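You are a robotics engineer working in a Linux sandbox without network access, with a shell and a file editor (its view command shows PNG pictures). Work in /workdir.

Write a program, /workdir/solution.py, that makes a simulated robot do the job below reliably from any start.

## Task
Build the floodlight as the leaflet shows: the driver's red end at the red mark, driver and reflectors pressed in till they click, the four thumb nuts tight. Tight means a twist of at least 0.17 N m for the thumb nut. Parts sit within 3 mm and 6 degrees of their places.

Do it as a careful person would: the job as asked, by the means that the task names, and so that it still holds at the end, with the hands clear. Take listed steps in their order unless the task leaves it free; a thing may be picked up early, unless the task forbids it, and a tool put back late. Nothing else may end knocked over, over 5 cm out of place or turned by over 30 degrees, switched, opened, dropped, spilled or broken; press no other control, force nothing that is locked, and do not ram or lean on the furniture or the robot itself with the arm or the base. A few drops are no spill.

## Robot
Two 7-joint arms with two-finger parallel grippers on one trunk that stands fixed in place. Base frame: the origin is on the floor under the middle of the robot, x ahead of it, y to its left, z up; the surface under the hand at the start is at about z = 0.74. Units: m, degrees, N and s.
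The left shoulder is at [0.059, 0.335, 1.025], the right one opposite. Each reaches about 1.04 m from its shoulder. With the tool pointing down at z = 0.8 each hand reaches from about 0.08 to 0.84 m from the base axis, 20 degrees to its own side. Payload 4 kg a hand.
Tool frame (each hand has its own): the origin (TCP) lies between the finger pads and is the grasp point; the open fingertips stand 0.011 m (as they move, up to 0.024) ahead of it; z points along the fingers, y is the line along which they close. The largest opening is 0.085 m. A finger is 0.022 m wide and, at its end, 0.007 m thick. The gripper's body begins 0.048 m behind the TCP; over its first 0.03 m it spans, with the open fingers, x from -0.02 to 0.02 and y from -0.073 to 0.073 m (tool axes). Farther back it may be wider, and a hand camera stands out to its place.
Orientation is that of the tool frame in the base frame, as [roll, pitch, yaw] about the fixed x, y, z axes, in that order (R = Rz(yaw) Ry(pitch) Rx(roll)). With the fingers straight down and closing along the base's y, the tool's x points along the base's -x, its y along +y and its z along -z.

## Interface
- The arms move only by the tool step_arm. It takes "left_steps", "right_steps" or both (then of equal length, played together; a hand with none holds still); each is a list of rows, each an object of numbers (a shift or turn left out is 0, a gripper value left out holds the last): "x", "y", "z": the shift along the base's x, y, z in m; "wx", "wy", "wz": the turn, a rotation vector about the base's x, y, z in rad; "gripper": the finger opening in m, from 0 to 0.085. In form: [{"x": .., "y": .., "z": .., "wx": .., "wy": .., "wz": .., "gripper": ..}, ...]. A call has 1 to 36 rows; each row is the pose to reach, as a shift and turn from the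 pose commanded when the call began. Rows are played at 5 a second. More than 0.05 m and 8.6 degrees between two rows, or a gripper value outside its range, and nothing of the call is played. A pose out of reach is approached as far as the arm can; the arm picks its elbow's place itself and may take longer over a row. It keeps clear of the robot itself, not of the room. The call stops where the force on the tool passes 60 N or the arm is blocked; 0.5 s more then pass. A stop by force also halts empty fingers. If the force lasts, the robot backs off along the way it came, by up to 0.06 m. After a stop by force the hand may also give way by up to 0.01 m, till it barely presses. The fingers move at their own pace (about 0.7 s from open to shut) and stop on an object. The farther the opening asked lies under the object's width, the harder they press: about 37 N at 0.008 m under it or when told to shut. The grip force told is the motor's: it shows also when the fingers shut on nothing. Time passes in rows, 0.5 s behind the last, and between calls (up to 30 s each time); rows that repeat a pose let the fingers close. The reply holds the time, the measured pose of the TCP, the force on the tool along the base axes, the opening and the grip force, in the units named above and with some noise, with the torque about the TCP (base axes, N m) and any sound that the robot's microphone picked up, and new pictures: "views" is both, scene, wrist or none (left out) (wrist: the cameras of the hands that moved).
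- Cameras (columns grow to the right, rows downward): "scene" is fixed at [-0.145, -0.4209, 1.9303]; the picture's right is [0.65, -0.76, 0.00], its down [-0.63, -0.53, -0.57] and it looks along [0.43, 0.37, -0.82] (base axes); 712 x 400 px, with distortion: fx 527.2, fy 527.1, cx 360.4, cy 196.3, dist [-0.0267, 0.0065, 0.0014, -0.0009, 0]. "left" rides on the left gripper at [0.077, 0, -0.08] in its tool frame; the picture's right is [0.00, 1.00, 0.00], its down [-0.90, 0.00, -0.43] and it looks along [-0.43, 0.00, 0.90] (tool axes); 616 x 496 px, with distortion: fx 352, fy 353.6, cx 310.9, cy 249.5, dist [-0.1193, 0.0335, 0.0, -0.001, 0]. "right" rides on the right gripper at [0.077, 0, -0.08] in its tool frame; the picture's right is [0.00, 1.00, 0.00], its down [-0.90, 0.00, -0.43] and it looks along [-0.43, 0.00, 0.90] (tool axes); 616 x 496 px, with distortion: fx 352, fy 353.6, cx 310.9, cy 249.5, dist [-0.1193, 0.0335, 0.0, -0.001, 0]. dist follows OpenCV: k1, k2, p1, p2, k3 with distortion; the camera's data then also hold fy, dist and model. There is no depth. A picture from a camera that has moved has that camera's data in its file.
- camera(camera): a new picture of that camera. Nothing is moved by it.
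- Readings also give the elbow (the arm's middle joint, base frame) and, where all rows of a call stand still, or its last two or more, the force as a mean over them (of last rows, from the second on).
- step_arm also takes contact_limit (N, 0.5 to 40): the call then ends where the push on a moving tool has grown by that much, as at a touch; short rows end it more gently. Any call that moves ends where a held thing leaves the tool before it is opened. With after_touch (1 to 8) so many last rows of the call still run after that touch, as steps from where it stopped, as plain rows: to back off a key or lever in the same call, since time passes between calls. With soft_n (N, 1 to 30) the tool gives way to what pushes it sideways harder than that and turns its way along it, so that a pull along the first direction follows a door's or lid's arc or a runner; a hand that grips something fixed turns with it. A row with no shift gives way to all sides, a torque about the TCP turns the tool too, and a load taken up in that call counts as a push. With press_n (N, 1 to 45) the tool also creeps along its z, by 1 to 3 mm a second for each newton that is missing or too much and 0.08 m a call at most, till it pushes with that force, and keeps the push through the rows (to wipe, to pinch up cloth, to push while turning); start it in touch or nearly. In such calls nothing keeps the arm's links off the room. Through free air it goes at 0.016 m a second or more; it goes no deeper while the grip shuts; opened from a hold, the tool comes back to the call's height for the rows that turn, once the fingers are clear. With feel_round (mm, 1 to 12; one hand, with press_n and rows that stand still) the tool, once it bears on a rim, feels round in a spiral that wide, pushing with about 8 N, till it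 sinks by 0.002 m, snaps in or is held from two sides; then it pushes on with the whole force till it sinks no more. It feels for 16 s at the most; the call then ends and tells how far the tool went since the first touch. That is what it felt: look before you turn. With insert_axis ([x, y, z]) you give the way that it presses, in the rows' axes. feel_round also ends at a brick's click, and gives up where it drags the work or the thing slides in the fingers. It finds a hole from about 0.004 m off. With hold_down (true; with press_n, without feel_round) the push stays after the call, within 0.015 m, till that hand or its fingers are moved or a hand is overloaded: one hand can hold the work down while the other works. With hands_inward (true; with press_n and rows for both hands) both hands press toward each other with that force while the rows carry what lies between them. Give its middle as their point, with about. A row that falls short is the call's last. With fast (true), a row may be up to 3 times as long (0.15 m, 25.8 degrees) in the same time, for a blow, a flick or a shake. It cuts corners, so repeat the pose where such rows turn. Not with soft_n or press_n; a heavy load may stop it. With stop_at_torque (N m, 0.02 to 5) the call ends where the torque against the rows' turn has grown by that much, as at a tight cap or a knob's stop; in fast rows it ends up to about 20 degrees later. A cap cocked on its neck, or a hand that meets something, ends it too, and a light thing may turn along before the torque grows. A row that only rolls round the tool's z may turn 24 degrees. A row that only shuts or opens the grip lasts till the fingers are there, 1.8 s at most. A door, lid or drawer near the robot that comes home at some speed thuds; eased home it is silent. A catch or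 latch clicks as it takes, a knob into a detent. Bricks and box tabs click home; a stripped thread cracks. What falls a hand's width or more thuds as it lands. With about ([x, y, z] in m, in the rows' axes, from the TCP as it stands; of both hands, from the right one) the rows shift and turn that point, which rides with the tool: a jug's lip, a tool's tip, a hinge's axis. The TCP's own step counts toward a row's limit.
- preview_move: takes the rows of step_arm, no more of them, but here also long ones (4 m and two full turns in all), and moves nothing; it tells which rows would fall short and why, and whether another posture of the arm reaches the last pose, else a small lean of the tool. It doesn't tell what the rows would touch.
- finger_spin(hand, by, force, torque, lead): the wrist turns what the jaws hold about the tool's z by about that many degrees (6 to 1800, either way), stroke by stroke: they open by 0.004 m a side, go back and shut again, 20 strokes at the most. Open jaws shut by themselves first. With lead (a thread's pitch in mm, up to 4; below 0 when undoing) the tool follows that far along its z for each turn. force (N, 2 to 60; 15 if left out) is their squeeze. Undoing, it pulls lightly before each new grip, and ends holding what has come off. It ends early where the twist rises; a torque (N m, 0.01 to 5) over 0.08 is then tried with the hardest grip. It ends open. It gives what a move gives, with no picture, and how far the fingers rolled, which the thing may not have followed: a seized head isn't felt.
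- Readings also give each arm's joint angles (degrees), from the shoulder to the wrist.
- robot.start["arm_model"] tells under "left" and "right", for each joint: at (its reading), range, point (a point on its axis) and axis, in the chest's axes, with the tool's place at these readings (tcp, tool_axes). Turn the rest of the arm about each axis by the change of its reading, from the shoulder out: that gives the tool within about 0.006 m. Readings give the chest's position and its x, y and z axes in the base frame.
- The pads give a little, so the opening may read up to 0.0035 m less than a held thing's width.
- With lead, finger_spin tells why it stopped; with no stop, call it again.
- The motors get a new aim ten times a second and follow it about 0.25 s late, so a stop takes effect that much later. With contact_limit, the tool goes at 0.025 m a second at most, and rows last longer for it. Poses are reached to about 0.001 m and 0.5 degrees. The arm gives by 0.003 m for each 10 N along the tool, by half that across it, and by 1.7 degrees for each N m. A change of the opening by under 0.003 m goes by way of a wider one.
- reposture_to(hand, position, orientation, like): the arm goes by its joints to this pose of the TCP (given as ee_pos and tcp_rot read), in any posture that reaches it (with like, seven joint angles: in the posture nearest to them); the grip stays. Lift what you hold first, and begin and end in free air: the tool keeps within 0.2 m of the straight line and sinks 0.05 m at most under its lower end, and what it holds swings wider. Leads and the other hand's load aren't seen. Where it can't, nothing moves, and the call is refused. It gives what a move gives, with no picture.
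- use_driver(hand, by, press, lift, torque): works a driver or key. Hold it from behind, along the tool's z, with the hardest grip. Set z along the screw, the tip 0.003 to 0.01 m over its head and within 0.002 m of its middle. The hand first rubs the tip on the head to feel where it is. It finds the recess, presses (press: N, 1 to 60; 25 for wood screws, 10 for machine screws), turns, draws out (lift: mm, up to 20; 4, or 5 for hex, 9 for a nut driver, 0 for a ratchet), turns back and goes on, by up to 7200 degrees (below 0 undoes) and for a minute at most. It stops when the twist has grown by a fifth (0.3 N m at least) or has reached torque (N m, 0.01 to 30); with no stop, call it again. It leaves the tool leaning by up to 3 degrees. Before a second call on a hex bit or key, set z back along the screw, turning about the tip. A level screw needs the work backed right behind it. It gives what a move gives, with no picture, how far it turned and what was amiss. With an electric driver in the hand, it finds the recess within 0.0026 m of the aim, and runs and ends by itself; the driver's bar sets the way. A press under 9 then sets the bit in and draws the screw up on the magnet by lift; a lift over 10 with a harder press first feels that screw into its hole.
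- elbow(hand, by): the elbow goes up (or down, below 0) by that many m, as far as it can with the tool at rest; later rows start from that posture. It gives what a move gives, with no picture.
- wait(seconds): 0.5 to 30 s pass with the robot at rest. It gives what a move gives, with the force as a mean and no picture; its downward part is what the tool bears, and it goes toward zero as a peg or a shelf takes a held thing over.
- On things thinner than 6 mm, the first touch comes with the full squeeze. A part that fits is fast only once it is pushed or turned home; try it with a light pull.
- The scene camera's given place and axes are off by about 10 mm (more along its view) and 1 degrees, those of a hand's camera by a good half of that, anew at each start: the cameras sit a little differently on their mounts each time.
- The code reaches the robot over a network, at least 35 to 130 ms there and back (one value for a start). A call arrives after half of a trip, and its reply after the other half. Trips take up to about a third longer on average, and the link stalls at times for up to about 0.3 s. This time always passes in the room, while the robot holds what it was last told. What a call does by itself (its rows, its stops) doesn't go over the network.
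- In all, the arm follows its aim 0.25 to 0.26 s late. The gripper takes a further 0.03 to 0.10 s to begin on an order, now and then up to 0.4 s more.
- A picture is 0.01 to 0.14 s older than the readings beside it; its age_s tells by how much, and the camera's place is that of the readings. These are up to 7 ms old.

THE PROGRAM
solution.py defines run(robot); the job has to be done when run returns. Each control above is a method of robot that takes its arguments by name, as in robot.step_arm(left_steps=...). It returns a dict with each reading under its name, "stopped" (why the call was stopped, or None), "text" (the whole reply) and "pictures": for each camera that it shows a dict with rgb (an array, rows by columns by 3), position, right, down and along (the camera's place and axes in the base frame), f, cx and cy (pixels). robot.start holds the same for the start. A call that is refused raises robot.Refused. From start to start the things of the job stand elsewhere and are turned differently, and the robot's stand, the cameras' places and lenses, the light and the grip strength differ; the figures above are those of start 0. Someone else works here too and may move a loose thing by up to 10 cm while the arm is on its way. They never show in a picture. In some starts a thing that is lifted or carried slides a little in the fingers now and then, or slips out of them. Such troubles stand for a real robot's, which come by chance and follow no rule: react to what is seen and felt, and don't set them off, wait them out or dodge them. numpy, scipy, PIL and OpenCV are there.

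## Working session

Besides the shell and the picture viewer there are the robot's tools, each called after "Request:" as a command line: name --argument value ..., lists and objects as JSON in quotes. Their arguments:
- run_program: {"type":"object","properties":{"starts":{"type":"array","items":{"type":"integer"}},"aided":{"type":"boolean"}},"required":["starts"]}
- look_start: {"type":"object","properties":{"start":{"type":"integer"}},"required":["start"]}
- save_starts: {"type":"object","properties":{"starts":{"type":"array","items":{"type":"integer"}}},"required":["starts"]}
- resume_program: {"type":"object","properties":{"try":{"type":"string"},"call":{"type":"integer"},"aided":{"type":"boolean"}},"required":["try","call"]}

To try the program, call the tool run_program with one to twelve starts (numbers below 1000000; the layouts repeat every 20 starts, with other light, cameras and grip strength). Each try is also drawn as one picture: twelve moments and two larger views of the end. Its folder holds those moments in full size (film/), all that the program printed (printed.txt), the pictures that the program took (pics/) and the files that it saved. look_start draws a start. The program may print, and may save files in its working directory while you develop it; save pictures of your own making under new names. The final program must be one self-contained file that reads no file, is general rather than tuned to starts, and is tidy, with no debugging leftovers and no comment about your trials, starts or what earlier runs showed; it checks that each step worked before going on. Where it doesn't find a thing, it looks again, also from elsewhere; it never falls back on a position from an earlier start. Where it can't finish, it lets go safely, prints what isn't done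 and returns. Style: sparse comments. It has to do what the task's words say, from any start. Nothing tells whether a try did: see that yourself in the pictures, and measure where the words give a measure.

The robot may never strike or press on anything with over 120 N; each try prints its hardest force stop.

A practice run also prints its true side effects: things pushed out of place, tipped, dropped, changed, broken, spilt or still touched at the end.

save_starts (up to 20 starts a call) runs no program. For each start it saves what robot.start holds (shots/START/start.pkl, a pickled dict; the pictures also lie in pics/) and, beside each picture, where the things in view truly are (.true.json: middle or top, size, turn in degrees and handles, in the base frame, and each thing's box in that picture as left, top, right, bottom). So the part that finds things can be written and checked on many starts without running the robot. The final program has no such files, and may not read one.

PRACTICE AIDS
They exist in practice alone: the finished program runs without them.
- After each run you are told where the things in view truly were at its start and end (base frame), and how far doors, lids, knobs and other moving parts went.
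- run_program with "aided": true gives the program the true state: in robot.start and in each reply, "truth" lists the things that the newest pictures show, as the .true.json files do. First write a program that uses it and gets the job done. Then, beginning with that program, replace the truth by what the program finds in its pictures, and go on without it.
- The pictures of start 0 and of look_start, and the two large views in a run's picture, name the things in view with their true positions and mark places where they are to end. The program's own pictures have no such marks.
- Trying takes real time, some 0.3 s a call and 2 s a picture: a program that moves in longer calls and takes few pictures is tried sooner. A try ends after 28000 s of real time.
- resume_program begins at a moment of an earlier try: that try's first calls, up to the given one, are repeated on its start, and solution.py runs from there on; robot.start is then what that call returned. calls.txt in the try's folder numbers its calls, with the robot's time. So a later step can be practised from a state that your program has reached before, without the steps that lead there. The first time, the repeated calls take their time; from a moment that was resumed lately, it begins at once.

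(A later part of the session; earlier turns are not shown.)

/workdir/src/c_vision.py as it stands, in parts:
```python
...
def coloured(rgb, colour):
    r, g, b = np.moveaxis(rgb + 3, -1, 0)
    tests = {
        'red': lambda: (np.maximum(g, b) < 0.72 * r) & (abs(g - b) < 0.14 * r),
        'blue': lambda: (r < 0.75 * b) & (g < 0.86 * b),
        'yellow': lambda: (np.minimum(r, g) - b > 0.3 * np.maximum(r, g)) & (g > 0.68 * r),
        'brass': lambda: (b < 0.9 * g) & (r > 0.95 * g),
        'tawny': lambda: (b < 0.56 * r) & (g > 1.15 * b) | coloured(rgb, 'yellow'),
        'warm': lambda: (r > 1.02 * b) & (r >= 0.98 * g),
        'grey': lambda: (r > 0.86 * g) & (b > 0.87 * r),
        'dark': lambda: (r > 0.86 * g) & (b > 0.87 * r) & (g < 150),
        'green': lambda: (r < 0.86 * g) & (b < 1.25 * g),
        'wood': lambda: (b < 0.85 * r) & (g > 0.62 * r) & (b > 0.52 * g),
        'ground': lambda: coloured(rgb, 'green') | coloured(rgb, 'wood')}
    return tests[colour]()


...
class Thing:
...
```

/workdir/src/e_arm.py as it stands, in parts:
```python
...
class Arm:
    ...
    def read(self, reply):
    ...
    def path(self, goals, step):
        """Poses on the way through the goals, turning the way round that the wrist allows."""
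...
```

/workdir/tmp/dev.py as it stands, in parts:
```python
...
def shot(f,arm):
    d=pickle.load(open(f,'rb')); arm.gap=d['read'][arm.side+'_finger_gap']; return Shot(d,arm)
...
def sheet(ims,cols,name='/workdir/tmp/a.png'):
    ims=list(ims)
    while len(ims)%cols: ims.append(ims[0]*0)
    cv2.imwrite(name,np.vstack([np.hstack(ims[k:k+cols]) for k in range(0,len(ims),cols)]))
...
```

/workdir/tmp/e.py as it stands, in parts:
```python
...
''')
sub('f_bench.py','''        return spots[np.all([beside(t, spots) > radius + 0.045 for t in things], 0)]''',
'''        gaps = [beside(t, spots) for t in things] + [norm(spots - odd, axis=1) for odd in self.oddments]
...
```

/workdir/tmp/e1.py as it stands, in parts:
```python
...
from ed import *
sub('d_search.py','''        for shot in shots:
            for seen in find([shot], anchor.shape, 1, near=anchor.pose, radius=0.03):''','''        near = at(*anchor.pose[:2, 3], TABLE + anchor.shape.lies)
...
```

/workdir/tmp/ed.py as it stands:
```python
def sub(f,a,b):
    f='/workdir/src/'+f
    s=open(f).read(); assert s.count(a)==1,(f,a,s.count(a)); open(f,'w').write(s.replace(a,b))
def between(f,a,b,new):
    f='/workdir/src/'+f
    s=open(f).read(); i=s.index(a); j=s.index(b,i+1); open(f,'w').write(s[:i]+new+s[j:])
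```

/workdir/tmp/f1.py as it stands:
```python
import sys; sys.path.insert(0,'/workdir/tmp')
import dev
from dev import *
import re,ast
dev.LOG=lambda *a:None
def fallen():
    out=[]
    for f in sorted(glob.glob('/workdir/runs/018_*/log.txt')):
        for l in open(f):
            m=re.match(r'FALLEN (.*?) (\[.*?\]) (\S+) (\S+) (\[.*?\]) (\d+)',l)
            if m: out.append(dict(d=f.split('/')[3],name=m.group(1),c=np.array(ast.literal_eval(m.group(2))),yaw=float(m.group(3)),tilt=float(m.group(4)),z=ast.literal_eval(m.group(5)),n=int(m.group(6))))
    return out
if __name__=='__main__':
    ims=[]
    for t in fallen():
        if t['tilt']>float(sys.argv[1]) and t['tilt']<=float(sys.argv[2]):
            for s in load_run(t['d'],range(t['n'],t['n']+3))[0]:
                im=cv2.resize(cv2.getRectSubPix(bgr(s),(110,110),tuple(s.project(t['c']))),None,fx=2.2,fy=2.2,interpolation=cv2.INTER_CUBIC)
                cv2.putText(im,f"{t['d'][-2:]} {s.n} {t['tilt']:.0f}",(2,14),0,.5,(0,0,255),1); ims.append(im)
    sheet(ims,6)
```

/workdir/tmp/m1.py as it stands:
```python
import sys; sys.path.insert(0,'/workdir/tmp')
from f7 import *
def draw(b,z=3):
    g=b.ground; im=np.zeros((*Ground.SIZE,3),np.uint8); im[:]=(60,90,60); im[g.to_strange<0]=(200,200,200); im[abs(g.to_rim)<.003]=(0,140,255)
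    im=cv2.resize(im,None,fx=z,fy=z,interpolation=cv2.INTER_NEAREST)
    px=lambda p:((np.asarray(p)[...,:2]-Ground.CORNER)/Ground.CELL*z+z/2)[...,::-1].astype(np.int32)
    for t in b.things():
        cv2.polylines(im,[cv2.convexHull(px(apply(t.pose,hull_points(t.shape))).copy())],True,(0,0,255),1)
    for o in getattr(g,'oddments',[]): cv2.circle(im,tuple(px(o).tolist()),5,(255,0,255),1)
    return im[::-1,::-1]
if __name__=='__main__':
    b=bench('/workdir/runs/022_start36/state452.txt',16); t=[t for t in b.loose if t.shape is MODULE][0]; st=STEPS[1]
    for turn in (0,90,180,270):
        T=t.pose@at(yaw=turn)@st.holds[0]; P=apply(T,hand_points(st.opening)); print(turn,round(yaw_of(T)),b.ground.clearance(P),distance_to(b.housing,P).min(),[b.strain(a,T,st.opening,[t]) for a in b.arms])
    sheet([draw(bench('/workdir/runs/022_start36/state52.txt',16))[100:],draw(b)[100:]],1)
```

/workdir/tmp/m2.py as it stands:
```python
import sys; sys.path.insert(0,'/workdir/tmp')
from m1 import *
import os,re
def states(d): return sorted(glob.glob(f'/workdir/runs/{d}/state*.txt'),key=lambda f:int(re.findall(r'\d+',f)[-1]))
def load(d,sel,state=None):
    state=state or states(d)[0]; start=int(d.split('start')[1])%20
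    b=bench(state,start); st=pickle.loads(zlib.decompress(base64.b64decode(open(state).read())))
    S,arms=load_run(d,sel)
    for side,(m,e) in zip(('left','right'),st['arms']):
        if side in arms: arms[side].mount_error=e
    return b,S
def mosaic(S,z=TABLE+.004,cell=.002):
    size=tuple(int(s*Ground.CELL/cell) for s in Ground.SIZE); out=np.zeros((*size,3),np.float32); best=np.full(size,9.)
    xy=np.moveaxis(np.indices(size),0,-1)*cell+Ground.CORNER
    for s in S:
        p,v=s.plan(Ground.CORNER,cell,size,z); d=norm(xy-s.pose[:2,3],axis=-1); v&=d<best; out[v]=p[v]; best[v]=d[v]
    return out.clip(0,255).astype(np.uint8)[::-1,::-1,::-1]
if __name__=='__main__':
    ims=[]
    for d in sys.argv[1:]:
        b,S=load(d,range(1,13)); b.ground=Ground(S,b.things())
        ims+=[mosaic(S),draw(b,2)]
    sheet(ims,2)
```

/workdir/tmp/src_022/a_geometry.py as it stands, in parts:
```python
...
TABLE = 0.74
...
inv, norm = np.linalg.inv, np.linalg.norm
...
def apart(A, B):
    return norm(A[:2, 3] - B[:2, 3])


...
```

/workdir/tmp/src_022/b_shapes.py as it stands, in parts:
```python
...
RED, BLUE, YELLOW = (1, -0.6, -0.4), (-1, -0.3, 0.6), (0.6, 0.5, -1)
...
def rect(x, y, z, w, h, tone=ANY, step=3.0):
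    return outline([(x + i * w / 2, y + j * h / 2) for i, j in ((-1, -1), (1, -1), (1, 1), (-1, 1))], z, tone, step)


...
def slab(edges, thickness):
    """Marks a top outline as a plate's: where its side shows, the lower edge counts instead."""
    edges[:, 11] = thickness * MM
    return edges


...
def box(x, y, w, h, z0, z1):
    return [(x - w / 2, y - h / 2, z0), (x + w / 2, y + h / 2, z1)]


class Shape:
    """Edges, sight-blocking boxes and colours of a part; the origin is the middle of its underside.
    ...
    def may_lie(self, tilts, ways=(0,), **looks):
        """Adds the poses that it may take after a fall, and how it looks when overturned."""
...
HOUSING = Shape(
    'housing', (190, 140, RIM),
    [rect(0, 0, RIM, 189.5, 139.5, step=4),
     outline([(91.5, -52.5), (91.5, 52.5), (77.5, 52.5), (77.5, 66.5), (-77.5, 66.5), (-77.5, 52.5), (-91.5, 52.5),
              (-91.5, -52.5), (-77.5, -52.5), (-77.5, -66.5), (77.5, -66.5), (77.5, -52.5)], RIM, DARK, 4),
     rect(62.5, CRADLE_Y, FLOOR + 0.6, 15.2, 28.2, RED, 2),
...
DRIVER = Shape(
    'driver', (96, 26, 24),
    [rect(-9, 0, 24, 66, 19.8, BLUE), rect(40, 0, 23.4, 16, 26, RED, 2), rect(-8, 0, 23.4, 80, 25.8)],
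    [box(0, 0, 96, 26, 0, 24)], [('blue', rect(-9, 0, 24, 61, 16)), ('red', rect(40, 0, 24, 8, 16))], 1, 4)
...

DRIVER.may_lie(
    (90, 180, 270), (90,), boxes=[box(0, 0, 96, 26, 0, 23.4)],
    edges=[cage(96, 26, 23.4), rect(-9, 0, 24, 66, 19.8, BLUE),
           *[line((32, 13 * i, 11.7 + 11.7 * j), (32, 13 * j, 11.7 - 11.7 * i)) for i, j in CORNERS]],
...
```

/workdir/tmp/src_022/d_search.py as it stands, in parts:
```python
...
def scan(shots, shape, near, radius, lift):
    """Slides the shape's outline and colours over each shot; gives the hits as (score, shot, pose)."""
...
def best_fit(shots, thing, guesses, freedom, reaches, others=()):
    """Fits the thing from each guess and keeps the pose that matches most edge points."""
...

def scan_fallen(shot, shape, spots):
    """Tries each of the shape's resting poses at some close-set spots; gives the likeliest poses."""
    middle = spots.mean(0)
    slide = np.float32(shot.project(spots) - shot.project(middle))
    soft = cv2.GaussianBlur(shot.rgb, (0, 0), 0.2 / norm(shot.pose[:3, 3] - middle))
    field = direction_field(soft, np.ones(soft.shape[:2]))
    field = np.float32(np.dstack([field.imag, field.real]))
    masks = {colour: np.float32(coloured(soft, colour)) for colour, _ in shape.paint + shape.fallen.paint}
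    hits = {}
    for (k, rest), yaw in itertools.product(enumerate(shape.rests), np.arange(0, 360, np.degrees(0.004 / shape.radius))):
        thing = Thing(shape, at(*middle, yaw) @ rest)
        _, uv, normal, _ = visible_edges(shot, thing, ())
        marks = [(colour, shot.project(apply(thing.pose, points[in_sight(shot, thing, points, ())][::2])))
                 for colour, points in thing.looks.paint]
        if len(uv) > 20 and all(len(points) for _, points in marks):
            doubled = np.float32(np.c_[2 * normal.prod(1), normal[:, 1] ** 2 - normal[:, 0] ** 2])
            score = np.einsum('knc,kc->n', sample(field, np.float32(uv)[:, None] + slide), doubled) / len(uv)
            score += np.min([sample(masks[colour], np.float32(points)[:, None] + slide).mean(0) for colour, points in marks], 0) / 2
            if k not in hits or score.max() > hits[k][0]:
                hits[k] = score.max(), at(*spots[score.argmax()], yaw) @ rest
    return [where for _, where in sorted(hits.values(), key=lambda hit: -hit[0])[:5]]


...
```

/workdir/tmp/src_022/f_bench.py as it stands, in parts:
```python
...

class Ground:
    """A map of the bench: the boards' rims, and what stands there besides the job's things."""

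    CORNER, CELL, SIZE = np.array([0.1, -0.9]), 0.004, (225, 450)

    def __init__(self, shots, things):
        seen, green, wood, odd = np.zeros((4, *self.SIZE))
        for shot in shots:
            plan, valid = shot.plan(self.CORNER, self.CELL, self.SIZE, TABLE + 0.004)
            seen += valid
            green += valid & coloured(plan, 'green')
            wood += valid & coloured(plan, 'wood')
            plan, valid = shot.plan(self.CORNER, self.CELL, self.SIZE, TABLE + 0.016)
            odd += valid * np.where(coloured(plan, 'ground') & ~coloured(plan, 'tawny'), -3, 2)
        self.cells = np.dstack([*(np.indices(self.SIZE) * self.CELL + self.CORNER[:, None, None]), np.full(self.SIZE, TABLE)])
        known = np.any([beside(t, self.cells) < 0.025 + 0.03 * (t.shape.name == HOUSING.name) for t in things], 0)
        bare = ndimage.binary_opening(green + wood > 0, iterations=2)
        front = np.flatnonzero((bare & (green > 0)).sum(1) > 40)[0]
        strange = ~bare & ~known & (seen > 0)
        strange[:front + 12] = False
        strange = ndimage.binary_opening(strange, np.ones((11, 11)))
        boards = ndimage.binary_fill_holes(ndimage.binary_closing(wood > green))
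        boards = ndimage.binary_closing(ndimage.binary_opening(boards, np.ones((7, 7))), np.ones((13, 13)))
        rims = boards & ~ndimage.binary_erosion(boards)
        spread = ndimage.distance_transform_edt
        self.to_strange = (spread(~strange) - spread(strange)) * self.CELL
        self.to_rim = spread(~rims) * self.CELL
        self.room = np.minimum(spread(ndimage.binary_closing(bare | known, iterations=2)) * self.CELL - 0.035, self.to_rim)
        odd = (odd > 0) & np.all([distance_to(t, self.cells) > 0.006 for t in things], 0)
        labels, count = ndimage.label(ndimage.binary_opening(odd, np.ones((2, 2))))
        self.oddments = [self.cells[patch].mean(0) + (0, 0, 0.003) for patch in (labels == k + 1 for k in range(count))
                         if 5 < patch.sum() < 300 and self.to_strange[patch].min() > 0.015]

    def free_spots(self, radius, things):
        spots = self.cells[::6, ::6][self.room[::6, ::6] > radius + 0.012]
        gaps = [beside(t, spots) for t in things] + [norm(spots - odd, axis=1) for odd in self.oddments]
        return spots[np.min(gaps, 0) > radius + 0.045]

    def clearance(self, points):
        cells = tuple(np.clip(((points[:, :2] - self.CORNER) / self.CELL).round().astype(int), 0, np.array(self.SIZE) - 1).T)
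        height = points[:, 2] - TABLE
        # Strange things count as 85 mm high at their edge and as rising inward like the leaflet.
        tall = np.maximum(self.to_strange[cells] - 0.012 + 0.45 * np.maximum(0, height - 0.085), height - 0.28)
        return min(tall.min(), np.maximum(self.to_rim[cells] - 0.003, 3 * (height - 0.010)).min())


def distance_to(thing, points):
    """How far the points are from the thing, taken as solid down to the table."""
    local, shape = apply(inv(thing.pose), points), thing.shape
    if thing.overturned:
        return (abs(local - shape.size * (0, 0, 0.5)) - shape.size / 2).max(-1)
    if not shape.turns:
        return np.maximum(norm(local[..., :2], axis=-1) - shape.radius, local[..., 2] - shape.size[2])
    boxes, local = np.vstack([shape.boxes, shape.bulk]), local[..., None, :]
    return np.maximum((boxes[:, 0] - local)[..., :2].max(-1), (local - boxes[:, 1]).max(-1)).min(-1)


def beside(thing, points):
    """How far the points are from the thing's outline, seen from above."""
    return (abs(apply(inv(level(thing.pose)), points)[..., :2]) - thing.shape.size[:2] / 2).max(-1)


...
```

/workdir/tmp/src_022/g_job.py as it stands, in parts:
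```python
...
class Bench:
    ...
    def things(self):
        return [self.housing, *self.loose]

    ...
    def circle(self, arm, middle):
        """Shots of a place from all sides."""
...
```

View /workdir/tmp/a.png

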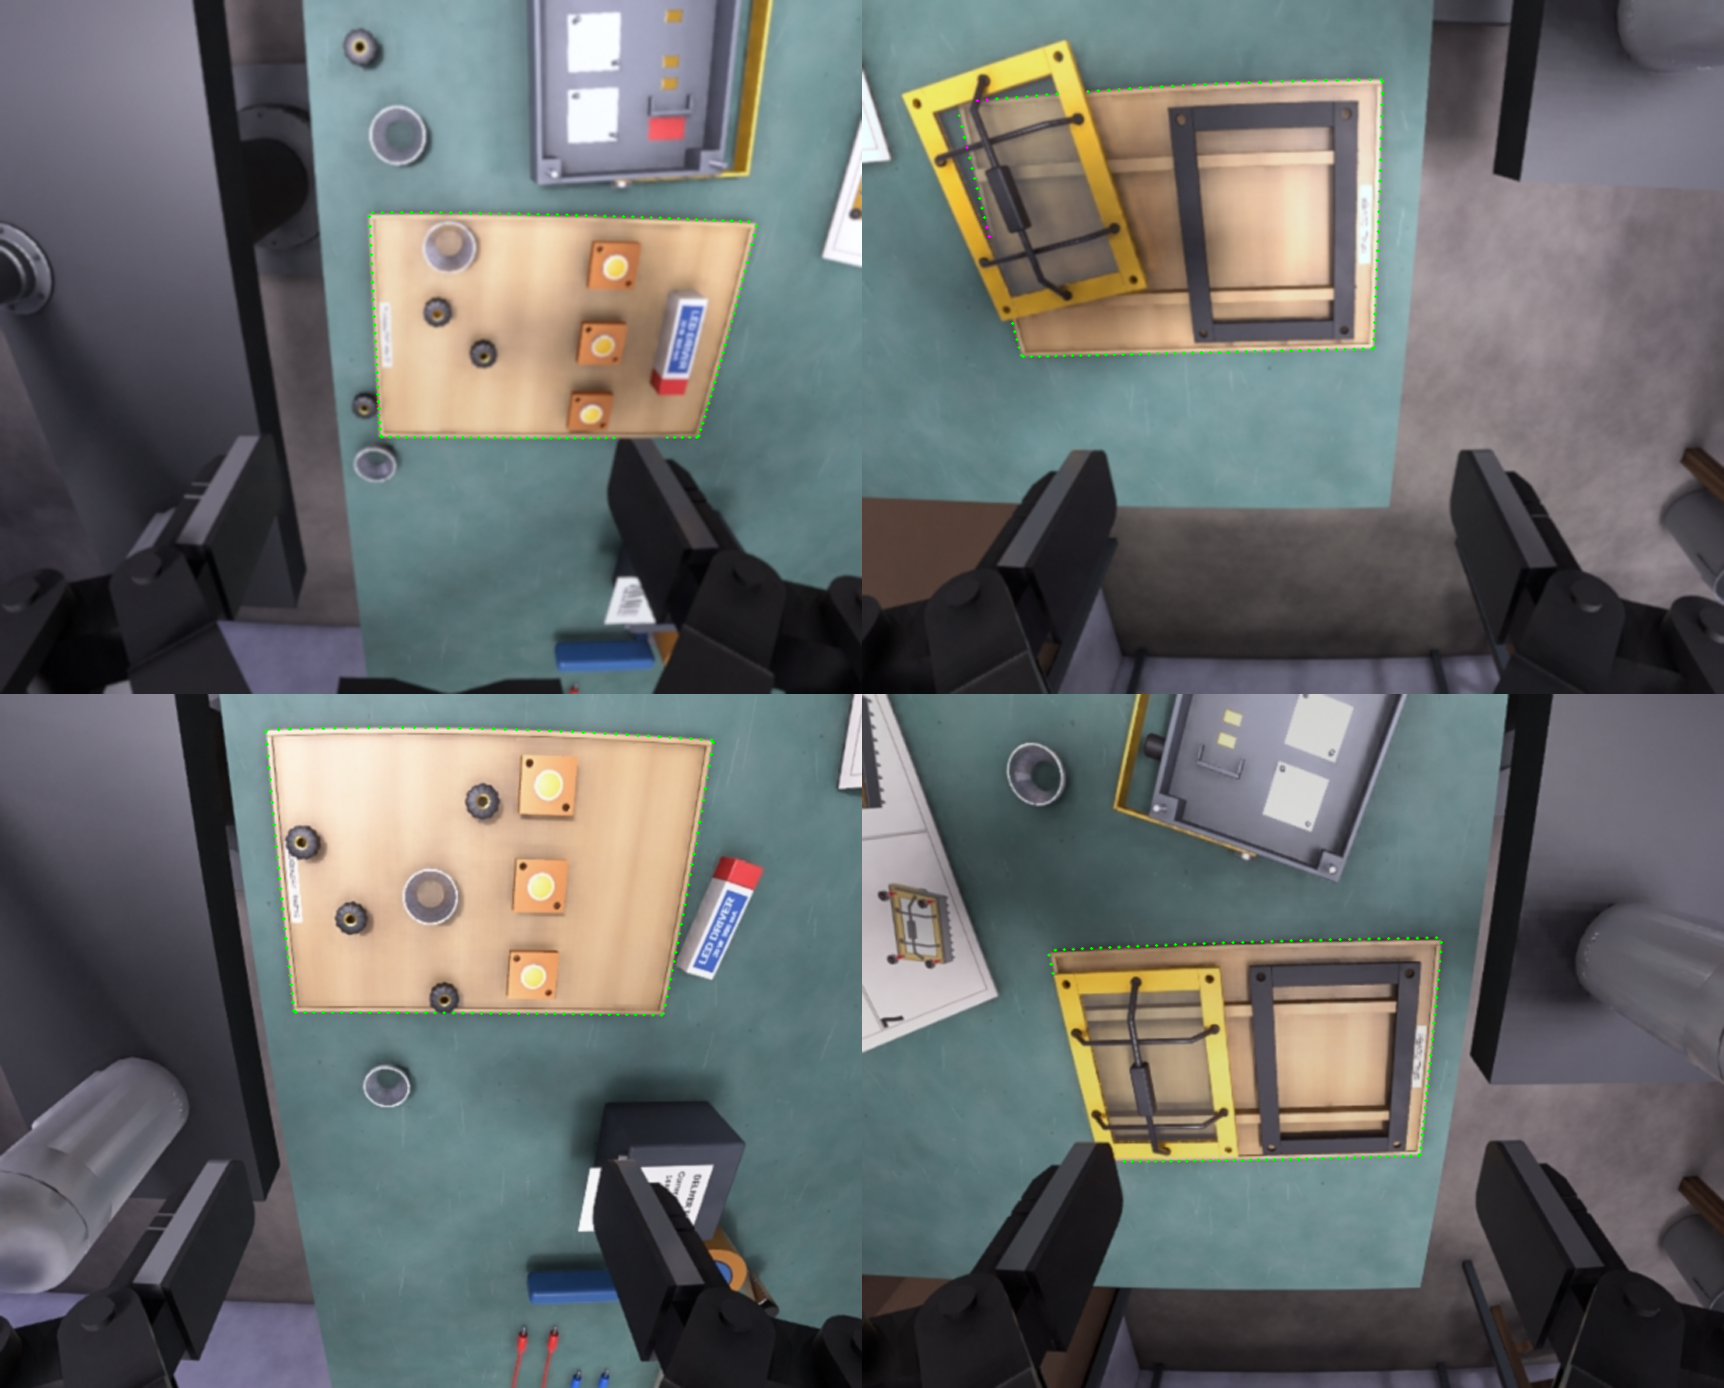

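```bash
cd /workdir && python3 - <<'E'
import sys; sys.path.insert(0,'tmp')
from ed import *
sub('b_shapes.py',"""
DRIVER.may_lie(
    (90, 180, 270)""","""BOARD = Shape(
    'board', (330, 220, 10), [slab(rect(0, 0, 10, 330, 220, RED, 8), 10)],
    [box(0, 108 * s, 330, 4, 0, 10) for s in (-1, 1)] + [box(163 * s, 0, 4, 220, 0, 10) for s in (-1, 1)],
    [('wood', rect(0, 0, 6, 310, 200, step=16)), ('green', rect(0, 0, 0, 350, 240, step=16))], 2)

DRIVER.may_lie(
    (90, 180, 270)""")
sub('d_search.py',"""def scan_fallen(""","""def find_boards(shots, others):
    boards = []
    for score, _, where in sorted(scan(shots, BOARD, None, 0, 0), key=lambda hit: -hit[0]):
        if score > 0.75 and all(apart(where, b.pose) > 0.2 for b in boards):
            board = Thing(BOARD, where)
            if best_fit(shots, board, [where], (8, 8, 0.1, 0.03, 0.03, 3), (6, 4, 3, 2, 2), others)[0] > 0.5 or score > 0.9:
                boards.append(board)
    return boards


def scan_fallen(""")
sub('c_vision.py',"""        'grey': lambda: (r > 0.86 * g) & (b > 0.87 * r),
        'dark': lambda: (r > 0.86 * g) & (b > 0.87 * r) & (g < 150),
        'green': lambda: (r < 0.86 * g) & (b < 1.25 * g),
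""","""        'grey': lambda: (r > 0.88 * g) & (b > 0.87 * r),
        'dark': lambda: coloured(rgb, 'grey') & (g < 150),
        'green': lambda: (r < 0.88 * g) & (b < 1.2 * g),
""")
between('f_bench.py','class Ground:','def distance_to(','''class Ground:
    """A map of the bench: its boards, its free places, and what stands there besides the job's things."""

    CORNER, CELL, SIZE = np.array([0.1, -0.9]), 0.004, (225, 450)
    CELLS = np.dstack([*(np.indices(SIZE) * CELL + CORNER[:, None, None]), np.full(SIZE, TABLE)])

    def __init__(self, shots, large_things):
        self.boards = find_boards(shots, large_things)
        self.to_board = np.min([beside(board, self.CELLS) for board in self.boards] + [np.ones(self.SIZE)], 0)
        green = np.any([valid & coloured(plan, 'green') for plan, valid in self.plans(shots, 0)], 0)
        labels, _ = ndimage.label(ndimage.binary_opening(green, iterations=2))
        green = (labels > 0) & (np.bincount(labels.ravel())[labels] > 400)
        corners = cv2.convexHull(np.int32(np.argwhere(green.T)))
        self.top = cv2.fillConvexPoly(np.zeros(self.SIZE, np.uint8), corners, 1) > 0
        known = np.any([beside(t, self.CELLS) < 0.015 + 0.025 * (t.shape.name == HOUSING.name) for t in large_things], 0)
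        strange = ndimage.binary_opening(self.top & ~green & ~known & (self.to_board > 0.008), np.ones((13, 13)))
        spread = ndimage.distance_transform_edt
        self.to_strange = (spread(~strange) - spread(strange)) * self.CELL
        self.room = np.minimum(spread(self.top & ~strange) * self.CELL - 0.035, self.to_board)
        self.oddments = []

    def plans(self, shots, height):
        return (shot.plan(self.CORNER, self.CELL, self.SIZE, TABLE + height) for shot in shots)

    def under(self, points):
        return tuple(np.clip(((points[..., :2] - self.CORNER) / self.CELL).round().astype(int), 0, np.array(self.SIZE) - 1).T)

    def note_oddments(self, shots, things):
        """Notes the small patches that are neither bench, board nor one of the things."""
        votes = np.zeros(self.SIZE)
        for plan, valid in self.plans(shots, 0.016):
            bare = coloured(plan, 'green') | coloured(plan, 'wood') & ~coloured(plan, 'tawny') & (self.to_board < 0.015)
            votes += valid * np.where(bare, -3, 2)
        odd = (votes > 0) & np.all([distance_to(t, self.CELLS) > 0.006 for t in things], 0)
        odd &= ndimage.binary_erosion(self.top, iterations=2) & (self.to_strange > 0.008)
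        labels, count = ndimage.label(ndimage.binary_opening(odd, np.ones((2, 2))))
        self.oddments = [self.CELLS[patch].mean(0) + (0, 0, 0.003) for patch in (labels == k + 1 for k in range(count))
                         if 5 < patch.sum() < 300]

    def free_spots(self, radius, things):
        spots = self.CELLS[::4, ::4][self.room[::4, ::4] > radius + 0.012]
        gaps = [beside(t, spots) for t in things] + [norm(spots - odd, axis=1) for odd in self.oddments]
        return spots[np.min(gaps, 0) > radius + 0.045]

    def clearance(self, points):
        height = points[:, 2] - TABLE
        # Strange things count as 85 mm high at their edge and as rising inward like the leaflet.
        tall = np.maximum(self.to_strange[self.under(points)] - 0.012 + 0.45 * np.maximum(0, height - 0.085), height - 0.28)
        rims = [np.maximum(abs(beside(board, points) + 0.002) - 0.002, 3 * (height - 0.010)) for board in self.boards]
        return np.min([tall, *rims])


''')
s=open('tmp/m1.py').read()
s=s.replace("im[:]=(60,90,60); im[g.to_strange<0]=(200,200,200); im[abs(g.to_rim)<.003]=(0,140,255)","im[g.top]=(60,90,60); im[g.to_strange<0]=(200,200,200); im[abs(g.to_board)<.003]=(0,140,255)")
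s=s.replace("    return im[::-1,::-1]","    for p in g.free_spots(.028,b.things()): cv2.circle(im,tuple(px(p).tolist()),1,(0,255,0),-1)\n    return im[::-1,::-1]")
open('tmp/m1.py','w').write(s)
s=open('tmp/m2.py').read()
s=s.replace("b.ground=Ground(S,b.things())","b.ground=Ground(S,[t for t in b.things() if t.shape.large]); b.ground.note_oddments(S,b.things())").replace("ims+=[mosaic(S),draw(b,2)]","im=cv2.resize(draw(b,2),None,fx=.55,fy=.55,interpolation=cv2.INTER_AREA); cv2.putText(im,d[-2:],(4,20),0,.6,(255,255,255),1); ims+=[im]").replace("sheet(ims,2)","sheet(ims,4)")
open('tmp/m2.py','w').write(s)
E
python3 tmp/m2.py $(cd runs; ls -d 02[12]_* | grep -v -E "27|28")
```

```text
(no output)
```

View /workdir/tmp/a.png

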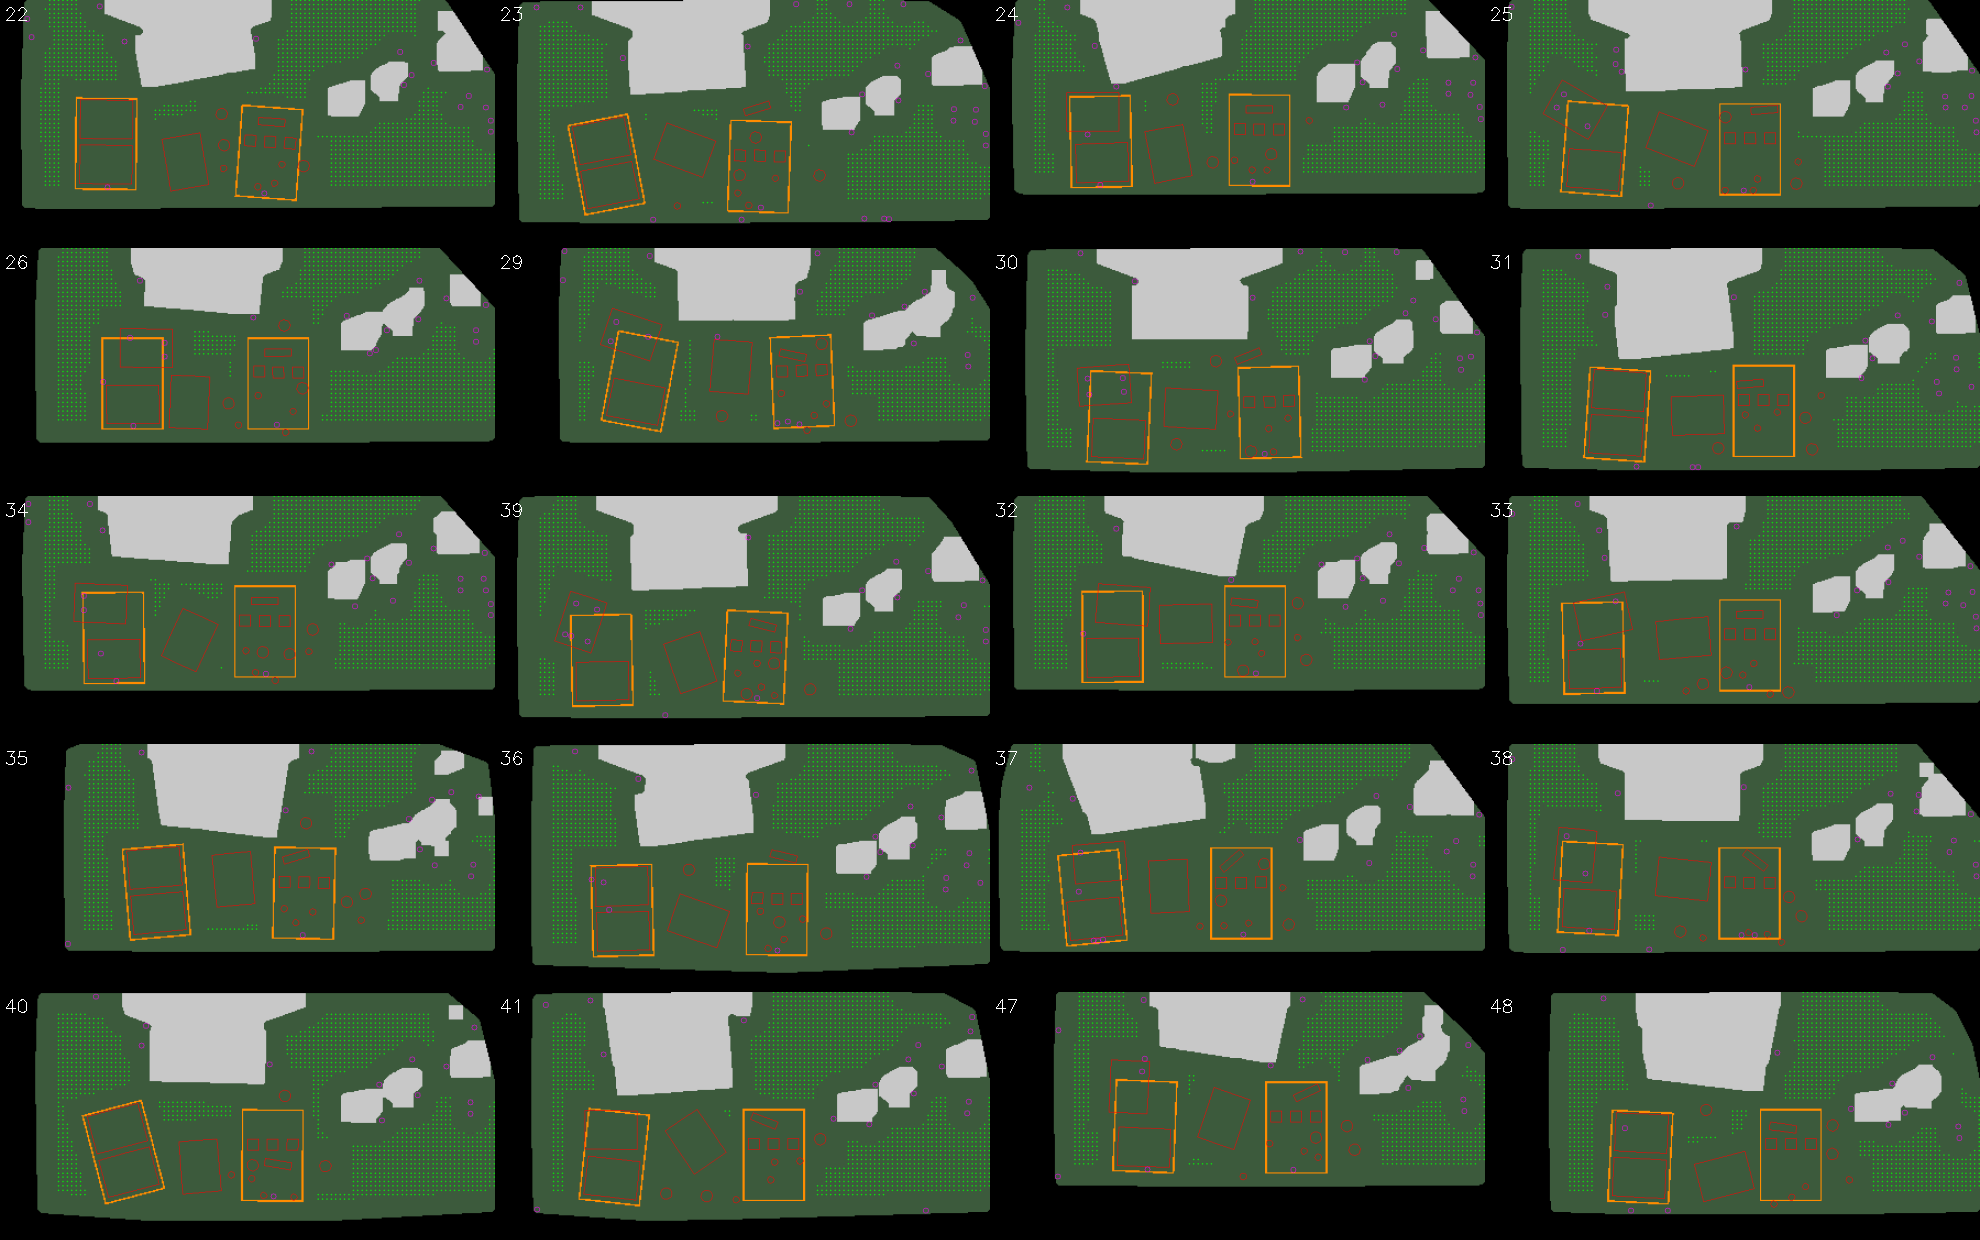

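```bash
cd /workdir && grep -v -E "cand|stage|   fallen|^  housing|^  held" runs/022_start36/log.txt | cut -c1-200 | sed -n 18,110p
```

```text
  before 0.87 [ 0.2  0.5 -0.   2.5  5.2 -0.1]
  gap 0.0258 24.4 [ 0.1  0.9 -0.1]
  !! 120 None ['heard: snap']
  pressed 0 [-0.1  0.1  0.5  1.6 -1.2  1.9] [ 0.4  3.2 12. ] 1
  seated 0.83 142 [  0.3  -0.2   0.4 -11.6  -7.3   1.7] 
LED module left 0.12 call 127
  grasp cost 0.12 wind 141 room 0.024
  seen 1.0 223 [ 434.  -128.3  753.9] 89.4 tilt 0.4 
  grasp cost 0.12 wind 141 room 0.023
  before 0.97 [ 0.   0.  -0.2 -2.5 -4.5 -1. ]
  gap 0.04 24.6 [ 0.8 -0.7  0.6]
  pressed 0 [ 0.1  0.7 -0.4  0.7 -2.  -3.3] [ 2.  -0.6  5. ] 0
  seated 0.94 105 [-0.  -0.6 -0.4  0.7  7.6 -2.2] 
LED module left 0.1 call 163
  grasp cost 0.1 wind 144 room 0.023
  seen 1.0 224 [ 433.2 -200.3  753.8] 89.3 tilt 0.4 
  grasp cost 0.1 wind 145 room 0.021
  before 0.96 [ 0.1 -0.  -0.1 -5.4 -4.1 -0.3]
  gap 0.0399 24.5 [-0.4 -0.2  0.1]
  !! 178 stopped in row 19 (left hand): the held thing left the tool; the commanded pose is now the measured one ['stopped in row 19 (left hand): the held thing left the tool; the commanded pose is no
Looking again: the left hand lost its part.
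stock [('hou', 355, 158, 740), ('LED', 437, -56, 753), ('LED', 321, 167, 763), ('ref', 541, 193, 740), ('ref', 309, -307, 739), ('ref', 350, -136, 746), ('sea', 317, 432, 758), ('cov', 480, 437, 758),
  doubtful [322.4 169.  763.6]
  examined [355.  158.2 767.9] 5 1.21 (20, '')
LED module left 14.57 call 219
  relay by left 3.75
  grasp cost 3.75 wind 105 room -0.001
  seen 0.97 218 [321.8 169.3 764.6] 71.1 tilt 19.9 
  grasp cost 3.84 wind 105 room -0.002
Looking again: the left hand lost its part.
stock [('hou', 371, 148, 740), ('LED', 436, -56, 753), ('LED', 329, 155, 760), ('ref', 543, 194, 739), ('ref', 309, -307, 739), ('ref', 350, -136, 745), ('sea', 316, 432, 760), ('cov', 480, 437, 757),
LED module left 14.41 call 256
  relay by left 3.97
  grasp cost 3.97 wind 106 room -0.002
  seen 0.97 218 [329.6 156.3 764.7] 70.9 tilt 18.5 
  grasp cost 3.95 wind 106 room -0.002
  before 0.42 [  0.2  -1.   -0.7 -16.7   1.7  -7.3]
  gap 0.0439 24.4 [-1.   3.4  1. ]
Looking again: the fingers did not close on the LED module.
stock [('hou', 376, 146, 740), ('LED', 435, -56, 751), ('LED', 330, 158, 761), ('ref', 541, 193, 740), ('ref', 309, -307, 740), ('ref', 350, -136, 746), ('sea', 316, 432, 758), ('cov', 480, 437, 758),
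LED module left 17.42 call 301
  relay by left 6.45
  grasp cost 6.45 wind 106 room -0.001
  seen 0.95 188 [329.9 158.3 764.2] 72.3 tilt 19.1 
  grasp cost 6.82 wind 107 room -0.002
  before 0.92 [ -0.   -0.3   0.  -17.1  -4.4  -2.3]
  gap 0.0438 24.8 [-1.9  0.2  0.9]
Looking again: the fingers did not close on the LED module.
stock [('hou', 376, 146, 740), ('LED', 436, -56, 754), ('LED', 330, 155, 766), ('ref', 309, -307, 739), ('ref', 541, 192, 740), ('ref', 351, -136, 746), ('sea', 317, 432, 760), ('cov', 480, 437, 758),
  turning right 2.82 lean 15 (np.float64(1.7251994195210327), 0) wind 78 waist [-4.  -0.  20.5] room 0.004
  before 0.78 [  1.1  -0.   -0.8  25.5 -65.6 -10.1]
  gap 0.04 24.7 [-0.3  0.4  0.4]
  set down 0.61 [508.  84. 746.]
  examined [507.9  83.6 753. ] 5 0.86 (4, '')
LED module left 0.17 call 371
  grasp cost 0.17 wind 162 room 0.011
  seen 1.0 224 [506.9  84.5 739.7] 132.6 tilt 0.8 
  grasp cost 0.14 wind 162 room 0.014
  before 0.99 [ 0.1  0.2 -0.   0.8 -6.   1.5]
  gap 0.0401 24.9 [-0.7 -0.2  0.3]
  !! 386 stopped in row 10 (left hand): the held thing left the tool; the commanded pose is now the measured one ['stopped in row 10 (left hand): the held thing left the tool; the commanded pose is no
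Looking again: the left hand lost its part.
stock [('hou', 375, 146, 740), ('LED', 436, -55, 754), ('LED', 511, 159, 740), ('ref', 309, -306, 739), ('ref', 351, -136, 746), ('ref', 540, -409, 743), ('sea', 316, 432, 757), ('cov', 480, 437, 757)
LED module left 2.65 call 416
  grasp cost 2.65 wind 136 room 0.001
  seen 0.99 222 [434.9 -56.5 754.1] 89.4 tilt 0.5 
  grasp cost 3.34 wind 136 room -0.001
  before 0.99 [ 0.6  0.  -0.3  1.4 -4.8  1.8]
  gap 0.0399 24.2 [-0.8 -0.4  0.2]
  pressed 0 [-0.2  1.  -0.2 -1.5 -4.8 -0.7] [ 2.7 -1.3  4.3] 0
  seated 0.96 107 [ 0.3 -0.9 -0.1 -1.1  2.8  0.9] 
LED module left 12.55 call 452
  grasp cost 12.55 wind 124 room -0.013
  seen 0.99 221 [511.1 159.2 740.4] 102.3 tilt 0.8 
  grasp cost 12.92 wind 124 room -0.013
  before 0.81 [ 0.4  0.  -0.5  1.4 -6.2  1.2]
Looking again: the fingers met something beside the LED module.
stock [('hou', 374, 146, 740), ('LED', 513, 160, 740), ('ref', 309, -307, 739), ('ref', 350, -136, 746), ('ref', 507, -402, 802), ('sea', 316, 432, 758), ('cov', 480, 437, 758), ('thu', 389, -67, 745)
LED module left 13.89 call 492
  grasp cost 13.89 wind 124 room -0.011
  seen 1.0 224 [511.3 159.2 740.3] 102.4 tilt 0.2 
  grasp cost 13.95 wind 124 room -0.011
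  before 0.91 [ -0.2  -0.6  -0.7  -0.9  -6.3 -10.7]
Looking again: the fingers met something beside the LED module.
stock [('hou', 369, 147, 740), ('LED', 512, 159, 740), ('ref', 309, -306, 739), ('ref', 351, -136, 746), ('ref', 507, -402, 802), ('sea', 316, 433, 760), ('cov', 480, 437, 758), ('thu', 389, -67, 746)
  turning left 13.78 lean 40 (np.float64(-39.691372443703806), 0) wind 125 waist [-2.8  0.  30.9] room 0.001
  before 0.97 [  0.3   0.1  -0.8 -16.8   8.8   0.2]
  gap 0.0398 24.8 [-1.3 -1.  -0.1]
  set down 0.5 [556.  84. 746.]
  examined [556.6  83.  753. ] 5 1.01 (180, '')
  turning left 6.51 lean 32 (np.float64(57.818386055744014), 3.5) wind 120 waist [ 8. -0. 22.] room 0.037
  before 0.96 [ 0.1 -0.5 -0.1  4.8  4.1 -0.4]
  gap 0.0402 25.0 [-0.2  0.3  0.6]
```

```bash
cd /workdir && grep -v -E "cand|stage|   fallen|^  housing|^  held" runs/022_start36/log.txt | cut -c1-170 | sed -n '111,$p' | grep -v -E "^stock|grasp cost|before|gap"; grep -n -E "examined" runs/022_*/log.txt | wc -l; cat tmp/f2.py; tail -30 runs/022_start36/printed.txt | cut -c1-300
```

```text
  set down 0.02 [555.9  64.  766. ]
  examined [556.3  60.2 753. ] 5 0.92 (90, '')
  turning left 0.67 lean 55 (np.float64(-35.20254370042291), 0) wind 118 waist [ 8.  -0.  18.5] room 0.014
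  set down 0.01 [556.  84. 746.]
  examined [555.4  84.3 753. ] 5 0.94 (4, '')
LED module left 0.01 call 605
  seen 1.0 224 [554.2  92.7 739.7] 93.4 tilt 0.4 
  pressed 0 [-0.2  0.8 -0.  -2.8 -3.5 -4.6] [0.  0.1 3.6] 0
  seated 0.95 106 [ 0.1 -0.7 -0.3 -5.   2.1 -7.3] 
reflector left 0.06 call 638
  seen 1.0 144 [ 348.9 -136.4  745.9] 60.0 tilt 0.2 
  !! 666 stopped in row 10 (left hand): the force on the tool changed by as much as was asked; the commanded pose now lies on the row's line, as far along as the tool got
  pressed 0 [ 0.  -0.3 -0.5 -2.4  2.4 -0.5] [-3.5 -0.8 14.2] 1
  seated 1.0 72 [-0.3  0.5  0.3 -2.8 -3.4  0. ] 
reflector left 0.65 call 673
  seen 1.0 144 [ 307.3 -307.1  739.8] 45.0 tilt 0.1 
  !! 709 stopped in row 10 (left hand): the force on the tool changed by as much as was asked; the commanded pose now lies on the row's line, as far along as the tool got
  pressed 0 [ 0.4  0.  -0.7 -5.7 -1.2 -1.2] [ 1.4 -0.3 11.9] 1
  seated 1.0 72 [-0.4  0.   0.2 -1.9 -7.5  0. ] 
reflector right 2.2 call 716
  seen 0.22 27 [ 506.7 -400.5  801.4] -15.0 tilt 3.4 
Looking again: the reflector is no longer where it was.
  doubtful [ 505.9 -376.4  796.8]
  examined [ 505.5 -376.7  806.1] 5 0.84 (178, '')
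  turning left 18.22 lean 55 (np.float64(-36.64408436933392), 2) wind 191 waist [-8.   0.  21.7] room 0.0
Looking again: the fingers met something beside the reflector.
  doubtful [ 515.9 -406.6  781.4]
  examined [ 516.6 -405.9  790. ] 5 0.88 (100, '')
  turning right 1.63 lean 44 (np.float64(60.11512496251662), 0) wind 272 waist [ 4.  -0.  18.2] room 0.01
Looking again: the reflector is no longer between the fingers.
  doubtful [ 512.7 -411.3  778.3]
  examined [ 513.3 -412.1  786.8] 5 0.89 (100, '')
  turning right 1.47 lean 44 (np.float64(60.95168948847489), 0) wind 285 waist [ 0.   0.  18.2] room 0.012
Looking again: the reflector is no longer between the fingers.
  doubtful [ 504.  -428.1  757.7]
  examined [ 502.9 -428.9  765.8] 5 0.79 (99, '')
  examined [ 508.7 -697.1  753. ] 5 0.3 (60, '')
  examined [ 470.3 -702.2  753. ] 5 0.29 (100, '')
  examined [ 735.8 -574.1  753. ] 4 0.41 (61, '')
  examined [ 758.7 -603.5  753. ] 3 0.57 (95, '')
  examined [ 798.6 -638.1  753. ] 1 0.26 (176, '')
  examined [ 557.6 -815.2  753. ] 5 0.24 (100, '')
  examined [ 600.4 -817.9  753. ] 4 0.32 (60, '')
Looking again: no reflector is to be seen.
  doubtful [ 526.9 -427.2  764.7]
  examined [ 596.2 -817.1  753. ] 4 0.33 (61, '')
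  examined [ 554.  -819.1  753. ] 5 0.3 (99, '')
  examined [ 550. -890.  753.] 3 0.3 (58, '')
  examined [ 510. -706.  753.] 5 0.21 (101, '')
  examined [ 466.5 -702.5  753. ] 5 0.23 (101, '')
  examined [ 527.1 -426.4  773.6] 5 0.81 (100, '')
  turning right 4.63 lean 25 (np.float64(26.04614610150898), 2) wind 77 waist [ 8.  -0.  18.2] room 0.004
Looking again: the fingers met something beside the reflector.
  doubtful [ 516.3 -414.6  773.1]
  examined [ 515.9 -415.2  782. ] 5 0.81 (63, '')
  turning left 0.49 lean 55 (np.float64(-7.552728858674244), 0) wind 168 waist [ 4.  -0.  15.1] room 0.01
Looking again: the fingers met something beside the reflector.
  doubtful [ 504.2 -403.5  801.2]
  examined [ 505.3 -403.6  809.7] 5 0.87 (62, '')
  turning right 23.56 lean 43 (np.float64(-10.736786168174113), 2) wind 297 waist [-4.  -0.  21.6] room -0.001
Looking again: the fingers met something beside the reflector.
Stopped: the reflector could not be fitted.
Not done: reflector, seal frame, cover, thumb nut, thumb nut, thumb nut, thumb nut.
51
import sys,time; sys.path.insert(0,'/workdir/tmp')
from f1 import *
ims=[]
for t in fallen():
    if t['tilt']>float(sys.argv[1]) and t['tilt']<=float(sys.argv[2]) and t['c'][2]>.5:
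        S=load_run(t['d'],range(t['n'],t['n']+3))[0]; sh=NAMES[t['name']]
        t0=time.time(); r,th=find_fallen(S,sh,[np.r_[t['c'][:2]+.004,.758 if t['z'][0]>.754 else .744]],[]); t1=time.time()
        print(t['d'],t['name'],t['tilt'],np.round(r,2),round(tilt_of(th.pose)),(apply(th.pose,(0,0,sh.size[2]/2))-t['c'])*1000,np.round([paint_match(s,th) for s in S],2),round(t1-t0,1))
        ims+=[overlay(s,[th],zoom=2.2,crop=(242,242)) for s in S]
sheet(ims,6)
Looking again: the driver is no longer between the fingers.
Looking again: the left hand lost its part.
Looking again: the left hand lost its part.
Looking again: the fingers did not close on the LED module.
Looking again: the fingers did not close on the LED module.
Looking again: the left hand lost its part.
Looking again: the fingers met something beside the LED module.
Looking again: the fingers met something beside the LED module.
Looking again: the reflector is no longer where it was.
Looking again: the fingers met something beside the reflector.
Looking again: the reflector is no longer between the fingers.
Looking again: the reflector is no longer between the fingers.
Looking again: no reflector is to be seen.
Looking again: the fingers met something beside the reflector.
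Looking again: the fingers met something beside the reflector.
Looking again: the fingers met something beside the reflector.
Stopped: the reflector could not be fitted.
Not done: reflector, seal frame, cover, thumb nut, thumb nut, thumb nut, thumb nut.
```

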